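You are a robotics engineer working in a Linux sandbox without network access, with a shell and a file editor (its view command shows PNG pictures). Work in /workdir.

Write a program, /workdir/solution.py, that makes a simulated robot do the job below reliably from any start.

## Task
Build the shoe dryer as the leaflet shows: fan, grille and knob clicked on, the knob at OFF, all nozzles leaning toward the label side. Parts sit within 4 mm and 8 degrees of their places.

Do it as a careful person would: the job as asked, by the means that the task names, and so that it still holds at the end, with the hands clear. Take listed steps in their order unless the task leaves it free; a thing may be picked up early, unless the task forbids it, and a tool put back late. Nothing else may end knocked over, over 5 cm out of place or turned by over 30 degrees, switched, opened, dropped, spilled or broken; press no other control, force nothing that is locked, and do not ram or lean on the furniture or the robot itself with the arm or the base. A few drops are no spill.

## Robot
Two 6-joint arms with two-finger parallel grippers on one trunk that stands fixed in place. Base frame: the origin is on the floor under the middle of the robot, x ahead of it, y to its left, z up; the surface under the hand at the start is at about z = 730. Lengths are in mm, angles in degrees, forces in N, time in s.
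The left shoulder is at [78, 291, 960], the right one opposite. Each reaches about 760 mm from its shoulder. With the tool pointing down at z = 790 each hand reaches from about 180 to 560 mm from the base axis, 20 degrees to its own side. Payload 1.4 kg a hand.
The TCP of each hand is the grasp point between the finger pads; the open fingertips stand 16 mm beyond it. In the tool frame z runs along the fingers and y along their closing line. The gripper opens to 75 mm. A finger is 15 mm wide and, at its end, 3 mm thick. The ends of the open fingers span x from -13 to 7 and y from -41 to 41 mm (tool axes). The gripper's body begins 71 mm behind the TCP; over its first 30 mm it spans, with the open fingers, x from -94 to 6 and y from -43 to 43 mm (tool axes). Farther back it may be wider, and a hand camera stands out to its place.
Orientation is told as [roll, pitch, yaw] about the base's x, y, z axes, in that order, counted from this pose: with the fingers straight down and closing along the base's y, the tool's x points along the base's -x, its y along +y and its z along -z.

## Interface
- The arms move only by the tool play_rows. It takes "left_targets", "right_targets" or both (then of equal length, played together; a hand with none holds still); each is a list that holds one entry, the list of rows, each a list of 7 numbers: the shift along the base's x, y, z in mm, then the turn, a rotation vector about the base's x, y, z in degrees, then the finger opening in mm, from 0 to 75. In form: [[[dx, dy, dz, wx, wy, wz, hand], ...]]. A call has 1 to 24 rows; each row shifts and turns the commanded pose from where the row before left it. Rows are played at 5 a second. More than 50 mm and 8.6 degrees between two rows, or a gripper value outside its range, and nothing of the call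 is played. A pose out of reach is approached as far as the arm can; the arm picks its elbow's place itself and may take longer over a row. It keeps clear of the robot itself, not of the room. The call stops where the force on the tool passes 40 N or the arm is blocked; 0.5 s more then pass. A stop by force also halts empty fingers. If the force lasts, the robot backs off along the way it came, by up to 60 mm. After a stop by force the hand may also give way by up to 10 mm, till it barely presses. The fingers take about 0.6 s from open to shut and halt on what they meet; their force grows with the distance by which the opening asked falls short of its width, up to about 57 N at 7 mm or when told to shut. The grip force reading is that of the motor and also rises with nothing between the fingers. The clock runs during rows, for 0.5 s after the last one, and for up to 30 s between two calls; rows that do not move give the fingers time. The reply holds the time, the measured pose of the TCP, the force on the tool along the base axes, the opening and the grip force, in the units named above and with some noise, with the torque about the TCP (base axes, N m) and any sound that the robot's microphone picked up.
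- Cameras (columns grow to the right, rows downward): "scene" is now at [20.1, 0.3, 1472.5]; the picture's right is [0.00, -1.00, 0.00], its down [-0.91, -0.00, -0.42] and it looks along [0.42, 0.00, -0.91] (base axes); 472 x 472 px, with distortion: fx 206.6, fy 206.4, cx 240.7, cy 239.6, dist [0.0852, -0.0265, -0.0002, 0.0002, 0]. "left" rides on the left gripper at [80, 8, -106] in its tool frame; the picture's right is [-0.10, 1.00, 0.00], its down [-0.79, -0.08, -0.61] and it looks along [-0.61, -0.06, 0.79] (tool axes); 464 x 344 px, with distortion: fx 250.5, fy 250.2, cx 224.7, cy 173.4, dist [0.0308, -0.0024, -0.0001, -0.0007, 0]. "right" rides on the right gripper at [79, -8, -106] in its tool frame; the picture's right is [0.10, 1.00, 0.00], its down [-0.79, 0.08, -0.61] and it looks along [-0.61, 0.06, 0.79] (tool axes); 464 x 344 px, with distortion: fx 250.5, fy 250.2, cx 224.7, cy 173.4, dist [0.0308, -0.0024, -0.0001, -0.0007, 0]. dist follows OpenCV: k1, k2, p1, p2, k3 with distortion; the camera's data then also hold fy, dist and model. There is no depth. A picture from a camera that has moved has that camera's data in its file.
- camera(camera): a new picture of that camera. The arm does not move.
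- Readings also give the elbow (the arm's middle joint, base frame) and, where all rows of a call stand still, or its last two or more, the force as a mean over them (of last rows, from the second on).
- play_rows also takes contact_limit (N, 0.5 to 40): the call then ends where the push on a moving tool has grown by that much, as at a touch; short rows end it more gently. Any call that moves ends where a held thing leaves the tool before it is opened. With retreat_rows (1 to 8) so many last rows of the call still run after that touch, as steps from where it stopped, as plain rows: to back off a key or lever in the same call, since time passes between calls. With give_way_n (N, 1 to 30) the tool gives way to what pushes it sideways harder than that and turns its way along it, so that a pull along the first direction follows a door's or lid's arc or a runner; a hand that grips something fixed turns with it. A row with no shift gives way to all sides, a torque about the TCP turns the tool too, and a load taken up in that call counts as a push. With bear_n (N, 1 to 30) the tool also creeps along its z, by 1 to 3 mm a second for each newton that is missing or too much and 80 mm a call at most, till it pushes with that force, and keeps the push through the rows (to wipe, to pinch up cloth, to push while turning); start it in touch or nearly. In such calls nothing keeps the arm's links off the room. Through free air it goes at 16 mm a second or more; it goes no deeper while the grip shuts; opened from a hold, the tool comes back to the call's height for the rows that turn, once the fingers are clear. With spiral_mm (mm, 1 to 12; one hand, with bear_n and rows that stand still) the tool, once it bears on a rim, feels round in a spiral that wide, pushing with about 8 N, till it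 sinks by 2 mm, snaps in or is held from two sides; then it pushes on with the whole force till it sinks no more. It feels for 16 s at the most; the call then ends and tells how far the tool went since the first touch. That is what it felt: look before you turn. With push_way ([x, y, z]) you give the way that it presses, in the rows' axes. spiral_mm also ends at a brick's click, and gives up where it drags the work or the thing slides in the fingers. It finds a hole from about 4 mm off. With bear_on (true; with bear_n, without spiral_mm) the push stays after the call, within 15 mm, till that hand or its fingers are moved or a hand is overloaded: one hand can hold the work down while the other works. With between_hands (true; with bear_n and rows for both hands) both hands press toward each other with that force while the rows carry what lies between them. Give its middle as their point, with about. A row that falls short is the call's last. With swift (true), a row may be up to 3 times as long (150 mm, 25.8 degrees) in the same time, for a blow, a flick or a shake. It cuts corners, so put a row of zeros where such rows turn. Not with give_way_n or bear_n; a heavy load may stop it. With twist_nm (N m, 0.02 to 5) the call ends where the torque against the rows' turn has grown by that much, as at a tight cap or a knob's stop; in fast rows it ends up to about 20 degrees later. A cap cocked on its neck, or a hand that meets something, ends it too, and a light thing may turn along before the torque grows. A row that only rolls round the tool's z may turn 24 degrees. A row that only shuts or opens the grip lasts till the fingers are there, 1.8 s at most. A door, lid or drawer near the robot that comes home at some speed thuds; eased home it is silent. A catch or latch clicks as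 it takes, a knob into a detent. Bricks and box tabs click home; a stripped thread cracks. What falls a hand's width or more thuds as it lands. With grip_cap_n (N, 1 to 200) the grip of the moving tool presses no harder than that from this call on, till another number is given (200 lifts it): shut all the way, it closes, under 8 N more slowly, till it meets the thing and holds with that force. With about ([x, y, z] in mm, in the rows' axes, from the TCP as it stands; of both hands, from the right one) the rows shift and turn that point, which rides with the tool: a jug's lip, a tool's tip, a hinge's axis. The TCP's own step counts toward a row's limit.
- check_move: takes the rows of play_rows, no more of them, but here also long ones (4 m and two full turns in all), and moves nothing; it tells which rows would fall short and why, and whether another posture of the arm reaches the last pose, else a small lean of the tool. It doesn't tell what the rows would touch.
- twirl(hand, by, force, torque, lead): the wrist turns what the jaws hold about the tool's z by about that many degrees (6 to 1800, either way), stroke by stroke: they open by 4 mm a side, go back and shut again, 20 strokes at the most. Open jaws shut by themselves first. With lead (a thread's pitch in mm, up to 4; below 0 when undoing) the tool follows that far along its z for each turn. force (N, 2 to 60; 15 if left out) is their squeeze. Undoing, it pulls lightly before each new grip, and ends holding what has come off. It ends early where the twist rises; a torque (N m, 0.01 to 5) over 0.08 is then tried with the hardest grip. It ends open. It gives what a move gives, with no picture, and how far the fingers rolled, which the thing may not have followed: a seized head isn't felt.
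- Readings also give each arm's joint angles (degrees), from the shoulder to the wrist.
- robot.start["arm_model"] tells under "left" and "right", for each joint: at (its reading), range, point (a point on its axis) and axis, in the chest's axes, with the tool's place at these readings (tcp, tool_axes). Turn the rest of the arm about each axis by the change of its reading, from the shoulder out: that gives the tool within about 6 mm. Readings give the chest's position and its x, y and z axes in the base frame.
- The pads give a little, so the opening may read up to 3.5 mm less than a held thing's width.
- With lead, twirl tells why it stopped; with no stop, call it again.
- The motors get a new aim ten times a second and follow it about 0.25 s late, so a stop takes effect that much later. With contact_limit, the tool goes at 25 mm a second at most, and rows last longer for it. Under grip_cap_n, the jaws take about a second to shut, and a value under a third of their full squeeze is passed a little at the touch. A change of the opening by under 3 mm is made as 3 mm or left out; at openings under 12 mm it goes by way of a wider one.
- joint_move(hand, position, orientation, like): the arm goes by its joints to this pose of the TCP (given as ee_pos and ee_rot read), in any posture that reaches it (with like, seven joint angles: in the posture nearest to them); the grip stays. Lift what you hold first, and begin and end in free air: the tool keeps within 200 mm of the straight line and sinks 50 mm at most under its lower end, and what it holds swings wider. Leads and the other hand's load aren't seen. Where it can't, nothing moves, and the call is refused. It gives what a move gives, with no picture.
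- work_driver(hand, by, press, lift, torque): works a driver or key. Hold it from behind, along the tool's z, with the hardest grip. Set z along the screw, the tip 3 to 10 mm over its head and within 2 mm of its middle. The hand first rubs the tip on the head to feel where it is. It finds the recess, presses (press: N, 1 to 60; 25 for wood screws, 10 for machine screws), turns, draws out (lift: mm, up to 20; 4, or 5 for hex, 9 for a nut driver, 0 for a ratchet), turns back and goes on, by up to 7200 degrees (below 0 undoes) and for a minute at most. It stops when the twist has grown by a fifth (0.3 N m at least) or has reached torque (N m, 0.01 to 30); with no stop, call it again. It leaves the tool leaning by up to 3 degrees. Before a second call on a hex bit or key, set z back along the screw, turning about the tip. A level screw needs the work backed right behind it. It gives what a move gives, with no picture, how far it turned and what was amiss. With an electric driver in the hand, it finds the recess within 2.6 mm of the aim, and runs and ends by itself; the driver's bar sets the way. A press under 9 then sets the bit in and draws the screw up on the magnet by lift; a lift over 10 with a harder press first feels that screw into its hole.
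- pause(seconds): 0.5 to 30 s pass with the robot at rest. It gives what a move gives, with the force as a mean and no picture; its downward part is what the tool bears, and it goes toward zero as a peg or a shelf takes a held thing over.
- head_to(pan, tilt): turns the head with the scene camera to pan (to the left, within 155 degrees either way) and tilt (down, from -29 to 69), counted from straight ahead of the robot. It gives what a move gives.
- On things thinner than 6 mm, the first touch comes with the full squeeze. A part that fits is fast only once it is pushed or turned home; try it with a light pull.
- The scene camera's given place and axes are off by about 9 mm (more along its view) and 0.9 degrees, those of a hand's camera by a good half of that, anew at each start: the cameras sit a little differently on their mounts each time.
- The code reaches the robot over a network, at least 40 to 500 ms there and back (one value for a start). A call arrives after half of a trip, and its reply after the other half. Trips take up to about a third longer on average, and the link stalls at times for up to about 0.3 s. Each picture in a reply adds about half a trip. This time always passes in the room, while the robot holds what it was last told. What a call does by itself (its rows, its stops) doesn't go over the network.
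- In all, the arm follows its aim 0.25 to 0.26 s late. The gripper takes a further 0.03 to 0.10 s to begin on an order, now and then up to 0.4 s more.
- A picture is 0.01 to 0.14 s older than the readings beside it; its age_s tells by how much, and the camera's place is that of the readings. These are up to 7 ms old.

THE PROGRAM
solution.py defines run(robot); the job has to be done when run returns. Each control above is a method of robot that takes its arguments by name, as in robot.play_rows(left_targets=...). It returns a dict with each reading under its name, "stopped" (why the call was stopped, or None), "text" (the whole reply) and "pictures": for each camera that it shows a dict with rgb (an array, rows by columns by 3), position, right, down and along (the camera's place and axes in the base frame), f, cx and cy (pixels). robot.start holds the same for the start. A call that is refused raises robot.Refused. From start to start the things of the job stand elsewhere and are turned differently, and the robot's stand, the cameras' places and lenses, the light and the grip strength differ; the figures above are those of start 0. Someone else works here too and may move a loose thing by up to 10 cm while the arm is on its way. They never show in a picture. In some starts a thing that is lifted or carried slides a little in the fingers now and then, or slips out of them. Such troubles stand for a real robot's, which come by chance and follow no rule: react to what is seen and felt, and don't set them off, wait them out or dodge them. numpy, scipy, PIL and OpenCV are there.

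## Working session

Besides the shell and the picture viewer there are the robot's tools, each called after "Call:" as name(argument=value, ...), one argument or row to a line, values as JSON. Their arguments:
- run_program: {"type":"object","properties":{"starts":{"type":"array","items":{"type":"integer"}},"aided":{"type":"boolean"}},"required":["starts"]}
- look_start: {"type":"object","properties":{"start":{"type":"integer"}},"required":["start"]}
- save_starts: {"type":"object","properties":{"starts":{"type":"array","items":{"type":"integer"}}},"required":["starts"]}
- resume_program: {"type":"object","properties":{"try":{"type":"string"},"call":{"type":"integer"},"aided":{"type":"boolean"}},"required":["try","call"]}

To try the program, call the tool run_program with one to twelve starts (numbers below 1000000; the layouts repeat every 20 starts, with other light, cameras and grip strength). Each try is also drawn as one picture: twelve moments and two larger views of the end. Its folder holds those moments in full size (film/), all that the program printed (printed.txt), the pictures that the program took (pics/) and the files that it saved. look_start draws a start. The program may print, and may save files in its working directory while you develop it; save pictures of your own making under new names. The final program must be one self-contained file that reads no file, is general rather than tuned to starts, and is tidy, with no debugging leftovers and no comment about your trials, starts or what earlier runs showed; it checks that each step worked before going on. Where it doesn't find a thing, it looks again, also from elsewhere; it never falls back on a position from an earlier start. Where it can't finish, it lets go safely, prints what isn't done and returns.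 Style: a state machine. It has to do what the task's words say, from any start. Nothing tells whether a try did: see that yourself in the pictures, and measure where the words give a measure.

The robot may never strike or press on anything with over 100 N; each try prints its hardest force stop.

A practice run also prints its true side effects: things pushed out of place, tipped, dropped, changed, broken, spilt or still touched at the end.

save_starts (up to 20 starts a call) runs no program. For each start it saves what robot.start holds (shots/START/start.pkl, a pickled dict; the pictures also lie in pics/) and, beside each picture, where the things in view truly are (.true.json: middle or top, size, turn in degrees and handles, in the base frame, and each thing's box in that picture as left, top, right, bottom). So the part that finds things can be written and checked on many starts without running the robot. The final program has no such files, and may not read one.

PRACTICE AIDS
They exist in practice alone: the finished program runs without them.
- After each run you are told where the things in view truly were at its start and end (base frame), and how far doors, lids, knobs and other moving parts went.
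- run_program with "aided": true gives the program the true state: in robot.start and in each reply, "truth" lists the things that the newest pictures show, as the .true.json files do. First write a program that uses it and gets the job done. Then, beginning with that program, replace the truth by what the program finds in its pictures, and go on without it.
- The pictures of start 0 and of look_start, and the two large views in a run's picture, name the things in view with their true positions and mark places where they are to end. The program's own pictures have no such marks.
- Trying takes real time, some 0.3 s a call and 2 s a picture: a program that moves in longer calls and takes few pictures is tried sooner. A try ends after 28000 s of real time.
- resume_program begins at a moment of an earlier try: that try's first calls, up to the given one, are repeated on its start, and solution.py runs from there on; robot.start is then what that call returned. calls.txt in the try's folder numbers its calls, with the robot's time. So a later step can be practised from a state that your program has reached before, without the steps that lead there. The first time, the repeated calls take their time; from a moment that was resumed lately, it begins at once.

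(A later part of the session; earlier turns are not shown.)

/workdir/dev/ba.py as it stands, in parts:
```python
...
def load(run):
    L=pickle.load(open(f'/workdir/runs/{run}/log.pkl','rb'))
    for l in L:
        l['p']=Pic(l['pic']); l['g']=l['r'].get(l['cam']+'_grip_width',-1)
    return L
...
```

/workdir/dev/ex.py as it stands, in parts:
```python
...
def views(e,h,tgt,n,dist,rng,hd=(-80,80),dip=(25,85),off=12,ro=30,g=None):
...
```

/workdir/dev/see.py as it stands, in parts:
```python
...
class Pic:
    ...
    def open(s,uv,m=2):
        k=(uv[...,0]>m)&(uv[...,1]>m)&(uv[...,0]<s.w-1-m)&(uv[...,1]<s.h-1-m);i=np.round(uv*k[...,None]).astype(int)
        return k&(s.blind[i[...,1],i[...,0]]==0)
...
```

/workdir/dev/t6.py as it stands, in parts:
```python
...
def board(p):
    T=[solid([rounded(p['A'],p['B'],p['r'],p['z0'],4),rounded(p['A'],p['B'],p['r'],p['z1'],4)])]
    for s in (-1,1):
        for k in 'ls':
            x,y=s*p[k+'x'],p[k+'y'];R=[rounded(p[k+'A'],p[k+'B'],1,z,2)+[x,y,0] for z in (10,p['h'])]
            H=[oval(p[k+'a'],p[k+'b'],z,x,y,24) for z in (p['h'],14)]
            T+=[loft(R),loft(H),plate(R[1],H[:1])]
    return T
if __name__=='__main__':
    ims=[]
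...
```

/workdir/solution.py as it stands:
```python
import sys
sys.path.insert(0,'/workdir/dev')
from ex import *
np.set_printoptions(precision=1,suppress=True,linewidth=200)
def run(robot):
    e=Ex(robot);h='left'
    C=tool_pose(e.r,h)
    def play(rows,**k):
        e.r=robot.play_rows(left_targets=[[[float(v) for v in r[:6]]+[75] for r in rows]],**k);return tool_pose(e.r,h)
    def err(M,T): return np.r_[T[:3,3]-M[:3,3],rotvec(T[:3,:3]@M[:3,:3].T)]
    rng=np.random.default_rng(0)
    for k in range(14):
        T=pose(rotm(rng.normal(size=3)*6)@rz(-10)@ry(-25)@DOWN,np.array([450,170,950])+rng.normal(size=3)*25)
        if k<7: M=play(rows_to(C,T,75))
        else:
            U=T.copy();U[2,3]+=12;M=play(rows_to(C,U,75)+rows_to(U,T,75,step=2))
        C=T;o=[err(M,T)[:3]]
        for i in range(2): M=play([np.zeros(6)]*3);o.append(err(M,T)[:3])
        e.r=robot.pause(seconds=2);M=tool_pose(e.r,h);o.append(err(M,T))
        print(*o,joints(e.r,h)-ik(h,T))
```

Call:
run_program(
  starts=[10],
)

```text
start 10: the program ran to its end; ended at 113 s after 56 calls; force stops 0; side effects: none; picture: runs/010_start10/film.png
truly, at the start (base frame, mm): white dryer base middle [485.0, -30.0, 775.0], turned -90.0 degrees; blue air filter middle [304.0, 143.0, 747.0], turned 126.0 degrees; short air tube middle [515.0, 224.0, 777.0], turned 49.0 degrees; small orange nozzle middle [378.0, 155.0, 771.0], turned 151.0 degrees; small orange nozzle middle [308.0, -266.0, 771.0], turned -147.0 degrees; long air tube middle [543.0, 336.0, 805.0], turned 12.0 degrees; large orange nozzle middle [451.0, 340.0, 780.0], turned 153.0 degrees; long air tube middle [470.0, -297.0, 805.0], turned -169.0 degrees; large orange nozzle middle [345.0, -540.0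, 752.0], turned -118.0 degrees; black fan rotor middle [334.0, 47.0, 754.0], turned -134.0 degrees; grey fan grille middle [289.0, -64.0, 749.0], turned 115.0 degrees; black timer knob middle [282.0, -149.0, 748.0], turned 121.0 degrees; brown work board middle [430.0, -30.0, 744.0], turned -90.0 degrees
truly, at the end (base frame, mm): white dryer base middle [485.0, -30.0, 775.0], turned -90.0 degrees; blue air filter middle [304.0, 143.0, 747.0], turned 126.0 degrees; short air tube middle [515.0, 224.0, 777.0], turned 49.0 degrees; small orange nozzle middle [378.0, 155.0, 771.0], turned 151.0 degrees; small orange nozzle middle [308.0, -266.0, 771.0], turned -147.0 degrees; long air tube middle [543.0, 336.0, 805.0], turned 12.0 degrees; large orange nozzle middle [451.0, 340.0, 780.0], turned 153.0 degrees; long air tube middle [470.0, -297.0, 805.0], turned -169.0 degrees; large orange nozzle middle [345.0, -540.0, 752.0], turned -118.0 degrees; black fan rotor middle [334.0, 47.0, 754.0], turned -134.0 degrees; grey fan grille middle [289.0, -64.0, 749.0], turned 115.0 degrees; black timer knob middle [282.0, -149.0, 748.0], turned 121.0 degrees; brown work board middle [430.0, -30.0, 744.0], turned -90.0 degrees; dryer leaflet middle [811.0, -52.0, 863.0], turned -89.0 degrees
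[ 1.7 -2.6  1.1] [ 1.9 -2.3  1.1] [ 1.8 -2.2  1. ] [ 1.7 -2.1  0.9 -0.  -0.5  0.4] [ 0.3 -0.2  0.3  0.2 -0.4 -0.5]
[-2.2 -0.5 -0.9] [-2.2 -0.5 -0.8] [-2.2 -0.5 -0.8] [-2.2 -0.4 -0.8  0.5  0.3 -0.4] [ 0.4 -0.  -0.1 -0.4 -0.2  0.2]
[-0.4  1.3  1.2] [-0.4  1.   1.6] [-0.4  1.   1.6] [-0.4  0.9  1.6 -0.1 -0.4 -0.1] [-0.1  0.4 -0.2  0.1  0.1  0.3]
[ 0.8 -2.3 -0.3] [ 1.2 -1.3 -1. ] [ 1.2 -1.3 -1.1] [ 1.1 -1.1 -1.2  0.  -0.1  0.3] [ 0.2 -0.3  0.2  0.2 -0.2 -0.4]
[-2.4  1.4 -1.3] [-1.7  0.9 -0.6] [-1.6  0.9 -0.5] [-1.5  0.9 -0.5  0.4  0.1 -0.1] [ 0.1  0.2 -0.2 -0.2 -0.2  0.2]
[ 2.6 -0.6 -0.3] [ 2.1 -0.3 -0.7] [ 1.8 -0.3 -0.4] [ 1.7 -0.3 -0.5 -0.2 -0.3  0. ] [-0.  -0.2 -0.   0.5  0.1  0. ]
[ 0.4 -1.1 -1.4] [ 0.1 -1.2 -1.3] [ 0.1 -1.1 -1.4] [ 0.  -1.  -1.5  0.3  0.3  0.1] [ 0.2 -0.4  0.4 -0.4 -0.2 -0.1]
[-0.   2.3  0.7] [0.1 2.2 0.7] [0.1 2.1 0.8] [ 0.1  2.   0.8  0.3 -0.2 -0.2] [-0.2  0.2 -0.1  0.1 -0.2  0.4]
[-0.5 -0.1 -3.1] [-0.4 -0.1 -3.1] [-0.4 -0.1 -3. ] [-0.4 -0.1 -2.9  0.2  0.1  0.2] [ 0.1 -0.1 -0.5  0.4 -0.2 -0.3]
[-0.3  0.5 -3.6] [-0.2  0.5 -3.5] [-0.2  0.4 -3.5] [-0.3  0.4 -3.4 -0.3  0.3 -0.1] [-0.2 -0.2 -0.4  0.3  0.4  0. ]
[-0.7 -0.6 -2.1] [-0.6 -0.6 -2. ] [-0.6 -0.6 -2. ] [-0.5 -0.5 -1.9 -0.1 -0.1  0.3] [ 0.1  0.  -0.5  0.5 -0.1 -0.4]
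[-0.5  0.1 -2.8] [-0.4  0.  -2.8] [-0.4  0.  -2.7] [-0.4  0.1 -2.6  0.1  0.2 -0.2] [ 0.  -0.1 -0.6  0.4 -0.   0.1]
[ 0.1 -0.   0.5] [ 0.2 -0.   0.6] [ 0.2 -0.   0.6] [ 0.3 -0.   0.7  0.2 -0.5  0.2] [ 0.2  0.2 -0.1  0.2 -0.5 -0.2]
[ 0.1  1.3 -3.3] [ 0.6  0.3 -2. ] [ 0.6  0.2 -1.9] [ 0.7  0.2 -1.8 -0.1  0.5 -0.2] [-0.2 -0.6  0.4 -0.2  0.4  0.2]
```

```bash
cd /workdir
mkdir -p src; cat > src/a_geometry.py <<'E'
"""Builds the shoe dryer in the order of its leaflet.

Both arms are first calibrated against their own fingers, the dryer base and the work board. Parts
are found by fitting their shapes to the pictures, regripped on the table where no single grip can
bring them home, lined up by sight and pressed in by feel. Lengths are in mm, angles in degrees.
"""
import enum
import functools
import itertools

import cv2
import numpy as np
from scipy import ndimage
from scipy.interpolate import CubicSpline
from scipy.spatial import ConvexHull, Delaunay
from scipy.spatial.transform import Rotation

# ---------------------------------------------------------------- rigid geometry

UP = np.array([0.0, 0.0, 1.0])


def rotm(vector):
    return Rotation.from_rotvec(np.radians(vector)).as_matrix()


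def rotvec(matrix):
    return np.degrees(Rotation.from_matrix(matrix).as_rotvec())


def axis_turn(axis, angle):
    """Rotation matrices about a coordinate axis, for one angle or an array of them."""
    angle = np.radians(angle)
    i, j = (axis + 1) % 3, (axis + 2) % 3
    R = np.zeros(np.shape(angle) + (3, 3))
    R[..., axis, axis] = 1
    R[..., i, i] = R[..., j, j] = np.cos(angle)
    R[..., j, i] = np.sin(angle)
    R[..., i, j] = -R[..., j, i]
    return R


rx, ry, rz = (functools.partial(axis_turn, axis) for axis in range(3))


def pose(R=np.eye(3), p=(0.0, 0.0, 0.0)):
    T = np.zeros(np.broadcast_shapes(np.shape(R)[:-2], np.shape(p)[:-1]) + (4, 4))
    T[..., :3, :3], T[..., :3, 3], T[..., 3, 3] = R, p, 1
    return T


def inv(T):
    R = np.swapaxes(T[..., :3, :3], -1, -2)
    return pose(R, -(R @ T[..., :3, 3:])[..., 0])


def move(T, points):
    """Applies one pose to any array of points, or a stack of poses to a list of points."""
    if T.ndim == 2:
        return np.asarray(points) @ T[:3, :3].T + T[:3, 3]
    return np.asarray(points) @ np.swapaxes(T[..., :3, :3], -1, -2) + T[..., None, :3, 3]


def shifted(T, by):
    return pose(T[..., :3, :3], T[..., :3, 3] + by)


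def twist(x):
    x = np.asarray(x, float)
    return pose(rotm(x[..., 3:]), x[..., :3])


def untwist(T):
    return np.concatenate([T[..., :3, 3], rotvec(T[..., :3, :3])], -1)


def step_between(A, B):
    """Shift and turn, in the outer axes, that take pose A to pose B."""
    turn = rotvec(B[..., :3, :3] @ np.swapaxes(A[..., :3, :3], -1, -2))
    return np.concatenate([B[..., :3, 3] - A[..., :3, 3], turn], -1)


def stepped(T, step):
    step = np.asarray(step, float)
    return pose(rotm(step[..., 3:]) @ T[..., :3, :3], T[..., :3, 3] + step[..., :3])


def norm(v):
    return np.linalg.norm(v, axis=-1)


def unit(v):
    return v / (norm(v)[..., None] + 1e-12)


def dot(a, b):
    return np.einsum("...i,...i->...", a, b)


def angle_between(a, b):
    return np.degrees(np.arccos(np.clip(dot(unit(a), unit(b)), -1, 1)))


def turn_onto(a, b):
    """The shortest rotation that takes direction a to direction b."""
    return rotm(unit(np.cross(a, b) + 1e-9) * angle_between(a, b))


def heading(v):
    return np.degrees(np.arctan2(v[..., 1], v[..., 0]))


# ---------------------------------------------------------------- arm kinematics
# Joints: heading, shoulder, elbow, wrist pitch, wrist swing, tool roll.

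SIDE = {"left": 1.0, "right": -1.0}
OTHER = {"left": "right", "right": "left"}
TOOL_DOWN = np.diag([-1.0, 1.0, -1.0])
UPPER_ARM = np.array([0.0, 0.0, 264.0])
FOREARM = np.array([245.0, 0.0, 60.0])
WRIST = np.array([0.0, 0.0, -74.0])
TOOL = np.array([44.0, 0.0, 166.3])
JOINT_LOW = np.array([-110.0, -60.0, 27.0, -88.0, -88.0, -118.0])
JOINT_HIGH = np.array([110.0, 118.0, 170.0, 88.0, 88.0, 118.0])


def arm_root(side):
    return np.array([60.0, 300.0 * SIDE[side], 960.0])


def arm_chain(side, q):
    """The tool's pose, the joints' places from shoulder to wrist, and the wrist swing's axis."""
    q = np.moveaxis(np.asarray(q, float), -1, 0)
    plane = rz(q[0])
    shoulder = arm_root(side) + 20 * plane[..., 0]
    elbow = shoulder + plane @ ry(q[1]) @ UPPER_ARM
    pitch = elbow + plane @ ry(q[1] + q[2] - 90) @ FOREARM
    link = plane @ ry(q[1] + q[2] + q[3] - 180)
    swing = pitch + link @ WRIST
    R = link @ rx(q[4]) @ rz(q[5]) @ TOOL_DOWN
    return pose(R, swing + R @ TOOL), (shoulder, elbow, pitch, swing), link[..., 0]


def forward(side, q):
    return arm_chain(side, q)[0]


def inverse(side, T):
    """Joint angles for tool poses; a pose out of reach gives a straight elbow."""
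    R = T[..., :3, :3]
    swing = T[..., :3, 3] - R @ TOOL - arm_root(side)
    plane = heading(swing)
    local = rz(-plane) @ R @ TOOL_DOWN
    pitch = np.degrees(np.arctan2(local[..., 0, 2], local[..., 2, 2]))
    drop = ry(pitch) @ WRIST
    out = np.hypot(swing[..., 0], swing[..., 1]) - 20 - drop[..., 0]
    up = swing[..., 2] - drop[..., 2]
    a, b = UPPER_ARM[2], norm(FOREARM)
    bend = np.arccos(np.clip((out ** 2 + up ** 2 - a * a - b * b) / (2 * a * b), -1, 1))
    shoulder = np.degrees(np.arctan2(out, up) - np.arctan2(b * np.sin(bend), a + b * np.cos(bend)))
    elbow = np.degrees(bend + np.arctan2(FOREARM[2], FOREARM[0]))
    side_tilt = np.degrees(np.arcsin(np.clip(-local[..., 1, 2], -1, 1)))
    roll = np.degrees(np.arctan2(local[..., 1, 0], local[..., 1, 1]))
    return np.stack([plane, shoulder, elbow, pitch + 180 - shoulder - elbow, side_tilt, roll], -1)


def joint_room(q):
    """Degrees left to the nearest joint limit."""
    return np.minimum(q - JOINT_LOW, JOINT_HIGH - q).min(-1)


def read_pose(reply, side):
    roll, pitch, yaw = reply[side + "_ee_rot"]
    return pose(rz(yaw) @ ry(pitch) @ rx(roll) @ TOOL_DOWN, reply[side + "_ee_pos"])
E
cat > src/b_mesh.py <<'E'
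# ---------------------------------------------------------------- meshes


def oval(a, b, z, x=0.0, y=0.0, count=36):
    t = np.arange(count) * 2 * np.pi / count
    return np.c_[x + a * np.cos(t), y + b * np.sin(t), np.full(count, float(z))]


def rounded(a, b, radius, z, x=0.0, y=0.0, count=7):
    t = np.linspace(0, np.pi / 2, count)
    corners = [np.c_[sx * (a - radius) + radius * np.cos(t + k * np.pi / 2),
                     sy * (b - radius) + radius * np.sin(t + k * np.pi / 2)]
               for k, (sx, sy) in enumerate([(1, 1), (-1, 1), (-1, -1), (1, -1)])]
    return np.c_[np.vstack(corners) + [x, y], np.full(4 * count, float(z))]


def box(xs, ys, zs):
    return np.array(list(itertools.product(xs, ys, zs)), float)


def loft(rings):
    """Triangles between successive rings; they face outward where the rings rise."""
    A, B = np.array(rings[:-1]), np.array(rings[1:])
    A1, B1 = np.roll(A, -1, 1), np.roll(B, -1, 1)
    return np.concatenate([np.stack([A, A1, B1], 2), np.stack([A, B1, B], 2)]).reshape(-1, 3, 3)


def solid(rings):
    first, last = (np.broadcast_to(ring.mean(0), ring.shape) for ring in (rings[0], rings[-1]))
    return loft([first, *rings, last])


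def turned(profile):
    return loft([oval(radius, radius, z) for radius, z in profile])


def plate(outer, holes):
    """A level face between a convex outline and convex holes."""
    points = np.vstack([outer, *holes])
    owner = np.concatenate([np.full(len(ring), i) for i, ring in enumerate([outer, *holes])])
    faces = Delaunay(points[:, :2]).simplices
    low, high = owner[faces].min(1), owner[faces].max(1)
    return points[faces[(low == 0) | (low != high)]]


class Mesh:
    """A triangle surface of one colour, which can tell its visible edges."""

    def __init__(self, colour, *patches):
        self.colour = colour
        tris = np.concatenate(patches)
        normals = np.cross(tris[:, 1] - tris[:, 0], tris[:, 2] - tris[:, 0])
        self.keep = norm(normals) > 1e-7
        self.tris, self.normals = tris[self.keep], unit(normals[self.keep])
        corners = self.tris.reshape(-1, 3)
        _, self.first, faces = np.unique(np.round(corners, 4) + 0.0, axis=0, return_index=True, return_inverse=True)
        self.verts = corners[self.first]
        faces = faces.reshape(-1, 3)
        edges = np.sort(np.stack([faces, np.roll(faces, -1, 1)], 2).reshape(-1, 2), 1)
        order = np.lexsort(edges.T)
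        shared = np.flatnonzero((edges[order][1:] == edges[order][:-1]).all(1))
        self.edges = edges[order][shared]
        self.sides = np.c_[order[shared], order[shared + 1]] // 3
        self.sharp = dot(*self.normals[self.sides.T]) < 0.5
        self.centre = (self.verts.min(0) + self.verts.max(0)) / 2
        self.radius = norm(self.verts - self.centre).max()

    def hides(self, eye, points, slack=2.0):
        """Which points lie behind the surface as seen from the eye."""
        rays, to_centre = points - eye, self.centre - eye
        length = norm(rays)
        near = np.flatnonzero(norm(np.cross(rays, to_centre)) < self.radius * length)
        hidden = np.zeros(len(points), bool)
        if len(near):
            tris = self.tris[dot(self.normals, eye - self.tris[:, 0]) > 1e-3] - eye
            dual = np.cross(np.roll(tris, -1, 1), np.roll(tris, -2, 1))
            dual = (dual / dot(dual[:, 0], tris[:, 0])[:, None, None]).astype(np.float32)
            a, b, c = (rays[near].astype(np.float32) @ dual[:, k].T for k in range(3))
            limit = (length / (length - slack))[near, None]
            hidden[near] = ((np.minimum(np.minimum(a, b), c) >= 0) & (a + b + c > limit)).any(1)
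        return hidden

    def outline(self, eye, step):
        """Points on the visible edges, step radians apart; their normals; which are silhouette."""
        front = (dot(self.normals, eye - self.tris[:, 0]) > 0)[self.sides]
        rim = front[:, 0] != front[:, 1]
        chosen = np.flatnonzero(rim | (self.sharp & front.all(1)))
        A, B = self.verts[self.edges[chosen].T]
        across = np.cross(unit(A - eye), unit(B - eye))
        ends = np.cumsum(norm(across))
        marks = np.arange(step / 2, ends[-1], step)
        i = np.searchsorted(ends, marks)
        share = ((ends[i] - marks) / norm(across)[i])[:, None]
        points, normals = A[i] * share + B[i] * (1 - share), unit(across[i])
        normals *= np.sign(dot(normals, self.normals[self.sides[chosen[i]]].sum(1)))[:, None]
        seen = ~self.hides(eye, points + 0.25 * normals)
        self.last = self.edges[chosen[i]][seen], share[seen]  # DEV
        return points[seen], normals[seen], rim[chosen[i]][seen]
E
cat > src/d_vision.py <<'E'
# ---------------------------------------------------------------- pictures and shape fitting


def ramp(value, low, high):
    return np.clip((value - low) / (high - low), 0, 1)


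class Picture:
    """One camera picture with its lens model, its pose T and the pixels that the robot covers."""

    def __init__(self, camera, data, opening=None):
        self.camera, self.opening = camera, opening
        self.raw = np.asarray(data["rgb"])[..., :3]
        self.image = cv2.GaussianBlur(self.raw.astype(np.float32), (0, 0), 0.7)
        self.height, self.width = self.raw.shape[:2]
        self.focal = np.array([data["f"], data.get("fy", data["f"])], float)
        self.middle = np.array([data["cx"], data["cy"]], float)
        self.lens = np.array(data.get("dist", np.zeros(5)), float)
        u, _, v = np.linalg.svd(np.c_[data["right"], data["down"], data["along"]])
        self.told = self.T = pose(u @ v, data["position"])
        self.blind = np.zeros((self.height, self.width), np.uint8)
        self.tones = {}

    def pixel(self, points):
        """Projects points given in the camera's frame."""
        flat = points[..., :2] / np.maximum(points[..., 2:], 1.0)
        x, y = flat[..., 0], flat[..., 1]
        k1, k2, p1, p2 = self.lens[:4]
        r = np.minimum(x * x + y * y, 2.6)
        gain = 1 + k1 * r + k2 * r * r
        bent = np.stack([x * gain + 2 * p1 * x * y + p2 * (r + 2 * x * x),
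                         y * gain + p1 * (r + 2 * y * y) + 2 * p2 * x * y], -1)
        return bent * self.focal + self.middle

    def project(self, points):
        return self.pixel(move(inv(self.T), points))

    def on_level(self, uv, z):
        """Where the rays through pixels meet the level plane at height z."""
        uv = np.asarray(uv, float)
        ray = np.concatenate([(uv - self.middle) / self.focal, np.ones(uv.shape[:-1] + (1,))], -1) * 100
        for _ in range(6):
            ray[..., :2] += (uv - self.pixel(ray)) / self.focal * 90
        ray = ray @ self.T[:3, :3].T
        return self.T[:3, 3] + ray * ((z - self.T[2, 3]) / np.minimum(ray[..., 2:], -1.0))

    @staticmethod
    def sample(image, uv):
        return cv2.remap(image, uv.astype(np.float32), None, cv2.INTER_LINEAR, borderMode=cv2.BORDER_REPLICATE)

    def sees(self, uv, border=2):
        inside = ((uv > border) & (uv < [self.width - 1 - border, self.height - 1 - border])).all(-1)
        index = np.round(uv * inside[..., None]).astype(int)
        return inside & (self.blind[index[..., 1], index[..., 0]] == 0)

    def cover(self, T, pieces, grow=0):
        """Mask of convex pieces whose frame has the pose T in the camera."""
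        mask = np.zeros_like(self.blind)
        for piece in pieces:
            points = move(T, piece)
            points = points[points[:, 2] > 5]
            if len(points) > 2:
                uv = np.clip(self.pixel(points), -4000, 4000)
                cv2.fillConvexPoly(mask, cv2.convexHull(np.round(uv * 8).astype(np.int32)), 1, shift=3)
        return cv2.dilate(mask, np.ones((2 * grow + 1,) * 2, np.uint8)) if grow else mask

    def find_edges(self, uv, normals, rim, reach, colour):
        """Offset along each normal to the likeliest edge, and that edge's strength."""
        offsets = np.arange(-np.ceil(reach) - 2, np.ceil(reach) + 2.1, 0.5)
        line = uv[:, None] + normals[:, None] * offsets[:, None]
        along = (normals[:, ::-1] * [1, -1])[:, None]
        colours = sum(self.sample(self.image, line + k * along) for k in (-1, 0, 1)) / 3
        slope = norm(colours[:, 2:] - colours[:, :-2])
        before, here, after = slope[:, 2:-4], slope[:, 3:-3], slope[:, 4:-2]
        offsets = offsets[4:-4]
        score = (here >= before) & (here > after) & self.sees(line[:, 4:-4])
        score = score * np.sqrt(here) * np.exp(-0.5 * (offsets / (0.6 * reach)) ** 2)
        fitting = np.ones_like(score)
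        if colour in self.tones:
            tone = self.sample(self.tones[colour], line)
            fitting = np.where(rim[:, None], ramp(tone[:, :-8] - tone[:, 8:], -0.1, 0.3), 1)
        rows, best = np.arange(len(uv)), (score * fitting).argmax(1)
        before, here, after = before[rows, best], here[rows, best], after[rows, best]
        offset = offsets[best] + 0.25 * (before - after) / np.minimum(before - 2 * here + after, -1e-3)
        return offset, here * fitting[rows, best] * (score[rows, best] > 0)


class Match:
    """The edges of meshes, posed at T in a picture's camera, paired with edges of the picture."""

    def __init__(self, picture, meshes, T, reach, others=(), select=None, spacing=3.0):
        self.picture = picture
        eye, rows = inv(T)[:3, 3], []
        for mesh in meshes:
            points, normals, rim = mesh.outline(eye, spacing / picture.focal[0])
            in_camera = move(T, points)
            uv = picture.pixel(in_camera)
            use = picture.sees(uv) & (in_camera[:, 2] > 20)
            if select is not None:
                use &= select(points, rim)
            for other, place in [*others, *((m, T) for m in meshes if m is not mesh)]:
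                back = inv(place)
                use[use] = ~other.hides(back[:3, 3], move(back, in_camera[use]))
            self.last = mesh.last[0][use], mesh.last[1][use]  # DEV
            if use.any():
                uv, rim = uv[use], rim[use]
                across = unit(picture.pixel(move(T, points[use] + 0.3 * normals[use])) - uv)
                offset, strength = picture.find_edges(uv, across, rim, reach, mesh.colour)
                rows.append(np.c_[points[use], across, uv + across * offset[:, None], ramp(strength, 3, 13), rim])
        table = np.vstack(rows) if rows else np.zeros((0, 9))
        self.points, self.across, self.found = table[:, :3], table[:, 3:5], table[:, 5:7]
        self.weight, self.rim = table[:, 7], table[:, 8] > 0

    def miss(self, T):
        return dot(self.across, self.picture.pixel(move(T, self.points)) - self.found)

    def slopes(self, T):
        """How each miss changes with a small twist of the meshes' frame."""
        points = move(T, self.points)
        pull = self.across * self.picture.focal / points[:, 2:]
        pull = np.c_[pull, -dot(pull, points[:, :2]) / points[:, 2]] @ T[:3, :3]
        return np.c_[pull, np.radians(np.cross(self.points, pull))]

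    def hits(self, T, within=1.0):
        """How well each silhouette point lies on an edge of the picture."""
        return (ramp(self.weight, 0, 0.3) * (abs(self.miss(T)) < within))[self.rim]


class Fit:
    """Refines the pose of meshes against the edges of one or more views.

    A view is (picture, pose of the outer frame in its camera, other meshes posed in that camera,
    slack), where slack is how far that camera's place may be off. The doubt is a covariance of
    twists of the meshes' own frame about the prior pose.
    """

    def __init__(self, views, meshes, start, doubt, reaches, prior=None, select=None):
        self.T, prior = start, start if prior is None else prior
        stiffness = np.linalg.inv(doubt)
        slips = np.zeros((len(views), 3))
        for reach in reaches:
            matches = [Match(picture, meshes, shifted(frame @ self.T, slip), reach, others, select)
                       for (picture, frame, others, _), slip in zip(views, slips)]
            for sharpen in (3, 5, 8):
                self._improve(views, matches, slips, max(0.4, reach / sharpen), prior, stiffness)
        self.hits = [match.hits(shifted(view[1] @ self.T, slip)) for view, match, slip in zip(views, matches, slips)]
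        self.count = sum(map(len, self.hits))
        self.quality = sum(map(np.sum, self.hits)) / max(self.count, 1)
        self.doubt = np.linalg.inv(self.information + stiffness)

    def _improve(self, views, matches, slips, sigma, prior, stiffness):
        self.information, gradient, couplings = np.zeros((6, 6)), np.zeros(6), []
        for (_, frame, _, slack), match, slip in zip(views, matches, slips):
            T = shifted(frame @ self.T, slip)
            miss, slopes = match.miss(T), match.slopes(T)
            weight = match.weight / (1 + (miss / sigma) ** 2) ** 1.5 / (2 * sigma) ** 2
            slopes = np.c_[slopes, slopes[:, :3] @ T[:3, :3].T]
            H, g = slopes.T @ (slopes * weight[:, None]), slopes.T @ (weight * miss)
            give = np.linalg.inv(H[6:, 6:] + np.eye(3) / slack ** 2)
            own = give @ (g[6:] + slip / slack ** 2)
            self.information += H[:6, :6] - H[:6, 6:] @ give @ H[6:, :6]
            gradient += g[:6] - H[:6, 6:] @ own
            couplings.append((own, give @ H[6:, :6]))
        step = -np.linalg.solve(self.information + stiffness, gradient + stiffness @ untwist(inv(prior) @ self.T))
        self.T = self.T @ twist(step)
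        for slip, (own, coupling) in zip(slips, couplings):
            slip -= own + coupling @ step


def spread(*sigmas):
    return np.diag(np.array(sigmas, float) ** 2)


def outline_scores(picture, meshes, T, poses, blur=2.5):
    """For poses near T: how steeply each mesh's colour falls off across its silhouette."""
    scores = []
    for mesh in meshes:
        points, normals, rim = mesh.outline(inv(T)[:3, 3], 7 / picture.focal[0])
        use = rim & (move(T, points)[:, 2] > 20)
        points, normals = points[use], normals[use]
        if len(points):
            across = unit(picture.pixel(move(T, points + 0.3 * normals)) - picture.pixel(move(T, points)))
            tone = cv2.GaussianBlur(picture.tones[mesh.colour], (0, 0), blur)
            slope = np.dstack([cv2.Sobel(tone, cv2.CV_32F, 1, 0), cv2.Sobel(tone, cv2.CV_32F, 0, 1)]) * blur / 8
            slope[picture.blind > 0] = 0
            found = cv2.remap(slope, picture.pixel(move(poses, points)).astype(np.float32), None, cv2.INTER_LINEAR)
            scores.append(np.tanh(-dot(found, across) / 0.12).sum(1))
    return sum(scores, np.zeros(len(poses)))


def search_pose(picture, meshes, T, doubt, rng, rounds=3, count=1500):
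    """The pose about T, within the doubt, whose silhouette suits the picture best."""
    best, scale = np.zeros((1, 6)), 1.0
    for _ in range(rounds):
        noise = rng.multivariate_normal(np.zeros(6), doubt, count, method="eigh")
        tries = np.vstack([best, best[rng.integers(len(best), size=count)] + scale * noise])
        scores = outline_scores(picture, meshes, T, T @ twist(tries), 1.5 + 2.5 * scale)
        best, scale = tries[np.argsort(-scores)[:12]], scale * 0.4
    return T @ twist(best[0])
E
cat > build.py <<'E'
import glob,sys,re
def source(dev=True,upto='z'):
    out=[]
    for f in sorted(glob.glob('/workdir/src/*.py')):
        if f.split('/')[-1][0]>upto: continue
        s=open(f).read()
        if not dev:
            s=re.sub(r'(?ms)^[ ]*# DEV\{.*?# DEV\}\n','',s)
            s=''.join(l for l in s.splitlines(True) if not l.rstrip().endswith('# DEV'))
        out.append(s.rstrip('\n')+'\n')
    return '\n\n'.join(out)
if __name__=='__main__':
    open('/workdir/dev/lib.py','w').write(source(True))
    if 'final' in sys.argv: open('/workdir/solution.py','w').write(source(False))
    elif 'dev' in sys.argv: open('/workdir/solution.py','w').write(source(True))
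E
python3 build.py; cd dev; python3 - <<'E'
import lib,kin,numpy as np,pickle,cv2
q=np.random.default_rng(0).uniform(lib.JOINT_LOW*.5+[0,0,20,0,0,0],lib.JOINT_HIGH*.5,(5,6))
print(abs(lib.inverse('left',lib.forward('left',q))-q).max(),abs(lib.forward('left',q[0])-kin.fk('left',q[0])).max())
# colour statistics in scene pictures by true pose
from lib import *
import json
np.set_printoptions(precision=2,suppress=True,linewidth=200)
for s in range(0,20,2):
    d=pickle.load(open(f'../shots/{s}/start.pkl','rb'));p=Picture('scene',d['pictures']['scene']);T=json.load(open(f'../shots/{s}/pics/000_scene.true.json'))['things']
    b=[t for t in T if 'base' in t['name']][0];B=pose(rz(b['yaw']),[*b['centre'][:2],800])
    def col(P): return np.median(p.sample(p.image,p.project(P)[None])[0],0)
    w=col(move(B,box(np.linspace(-100,100,9),[0,10],[0])));bb=[t for t in T if 'board' in t['name']][0];D=pose(rz(-90),[*bb['centre'][:2],740])
    m=col(move(D,box(np.linspace(-300,300,19),[-120,-100],[0])));t=col(move(D,box(np.linspace(-400,400,19),[200,220],[0])))
    f=lambda c:np.r_[np.log(c[0]/c[1]/w[0]*w[1]),np.log(c[2]/c[1]/w[2]*w[1]),c[1]/w[1]]
    print(s,w,'mat',f(m),'table',f(t))
E
```

```text
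360.0000000000001 0.0
0 [117.52 122.44 113.56] mat [ 0.21 -0.14  0.4 ] table [ 0.23 -0.35  0.59]
2 [180.45 176.61 162.85] mat [ 0.23 -0.14  0.37] table [ 0.2  -0.35  0.53]
4 [135.06 136.78 131.52] mat [ 0.24 -0.16  0.34] table [ 0.11 -0.06  0.29]
6 [159.59 153.88 140.97] mat [ 0.24 -0.13  0.41] table [ 0.22 -0.34  0.51]
8 [144.51 155.3  153.86] mat [ 0.23 -0.15  0.3 ] table [ 0.19 -0.27  0.5 ]
10 [171.89 177.05 177.66] mat [ 0.22 -0.13  0.32] table [ 0.22 -0.35  0.5 ]
12 [152.55 150.68 142.03] mat [ 0.25 -0.17  0.31] table [ 0.08 -0.3   0.37]
14 [138.22 139.23 126.6 ] mat [ 0.21 -0.19  0.32] table [ 0.19 -0.36  0.5 ]
16 [138.59 133.55 120.93] mat [ 0.26 -0.18  0.36] table [ 0.16 -0.24  0.45]
18 [158.09 155.84 150.56] mat [ 0.22 -0.15  0.34] table [ 0.21 -0.34  0.47]
```

```bash
cd /workdir; ls -la . src dev runs
```

```text
.:
total 48
drwxr-xr-x  9 agent agent 4096 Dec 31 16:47 .
drwxr-xr-x 22 root  root  4096 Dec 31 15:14 ..
-rw-r--r--  1 agent agent  666 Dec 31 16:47 build.py
drwxr-xr-x  3 agent agent 4096 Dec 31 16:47 dev
drwxr-xr-x  2 agent agent 4096 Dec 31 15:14 pics
drwxr-xr-x 11 agent agent 4096 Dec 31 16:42 runs
drwxr-xr-x 22 agent agent 4096 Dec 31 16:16 shots
-rw-r--r--  1 agent agent  924 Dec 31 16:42 solution.py
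drwxr-xr-x  2 agent agent 4096 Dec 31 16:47 src
drwxr-xr-x  3 agent agent 4096 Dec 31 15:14 start0
drwxr-xr-x  2 agent agent 4096 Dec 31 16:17 v

dev:
total 100
drwxr-xr-x 3 agent agent  4096 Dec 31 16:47 .
drwxr-xr-x 9 agent agent  4096 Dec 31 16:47 ..
drwxr-xr-x 2 agent agent  4096 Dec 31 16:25 __pycache__
-rw-r--r-- 1 agent agent  2238 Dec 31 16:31 ba.py
-rw-r--r-- 1 agent agent  7728 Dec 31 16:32 base2.pkl
-rw-r--r-- 1 agent agent   641 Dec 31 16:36 cal2.py
-rw-r--r-- 1 agent agent  3542 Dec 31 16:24 ex.py
-rw-r--r-- 1 agent agent   775 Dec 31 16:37 finger.pkl
-rw-r--r-- 1 agent agent  2456 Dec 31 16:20 kin.py
-rw-r--r-- 1 agent agent 20785 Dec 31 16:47 lib.py
-rw-r--r-- 1 agent agent   926 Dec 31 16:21 mont.py
-rw-r--r-- 1 agent agent  7670 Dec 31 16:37 see.py
-rw-r--r-- 1 agent agent   655 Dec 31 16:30 t1.py
-rw-r--r-- 1 agent agent  1774 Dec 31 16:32 t2.py
-rw-r--r-- 1 agent agent   703 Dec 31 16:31 t3.py
-rw-r--r-- 1 agent agent  1797 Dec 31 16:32 t4.py
-rw-r--r-- 1 agent agent  3117 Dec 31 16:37 t5.py
-rw-r--r-- 1 agent agent  1301 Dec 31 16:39 t6.py

runs:
total 44
drwxr-xr-x 11 agent agent 4096 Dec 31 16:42 .
drwxr-xr-x  9 agent agent 4096 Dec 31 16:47 ..
drwxr-xr-x  3 agent agent 4096 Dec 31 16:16 002_start1
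drwxr-xr-x  4 agent agent 4096 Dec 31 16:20 003_start7
drwxr-xr-x  4 agent agent 4096 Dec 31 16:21 004_start15
drwxr-xr-x  4 agent agent 4096 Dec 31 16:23 005_start15
drwxr-xr-x  4 agent agent 4096 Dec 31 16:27 006_start2
drwxr-xr-x  4 agent agent 4096 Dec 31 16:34 007_start2
drwxr-xr-x  4 agent agent 4096 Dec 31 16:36 008_start2
drwxr-xr-x  4 agent agent 4096 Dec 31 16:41 009_start10
drwxr-xr-x  4 agent agent 4096 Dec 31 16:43 010_start10

src:
total 36
drwxr-xr-x 2 agent agent  4096 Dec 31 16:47 .
drwxr-xr-x 9 agent agent  4096 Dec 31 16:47 ..
-rw-r--r-- 1 agent agent  5619 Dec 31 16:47 a_geometry.py
-rw-r--r-- 1 agent agent  4653 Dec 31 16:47 b_mesh.py
-rw-r--r-- 1 agent agent 10509 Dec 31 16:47 d_vision.py
```

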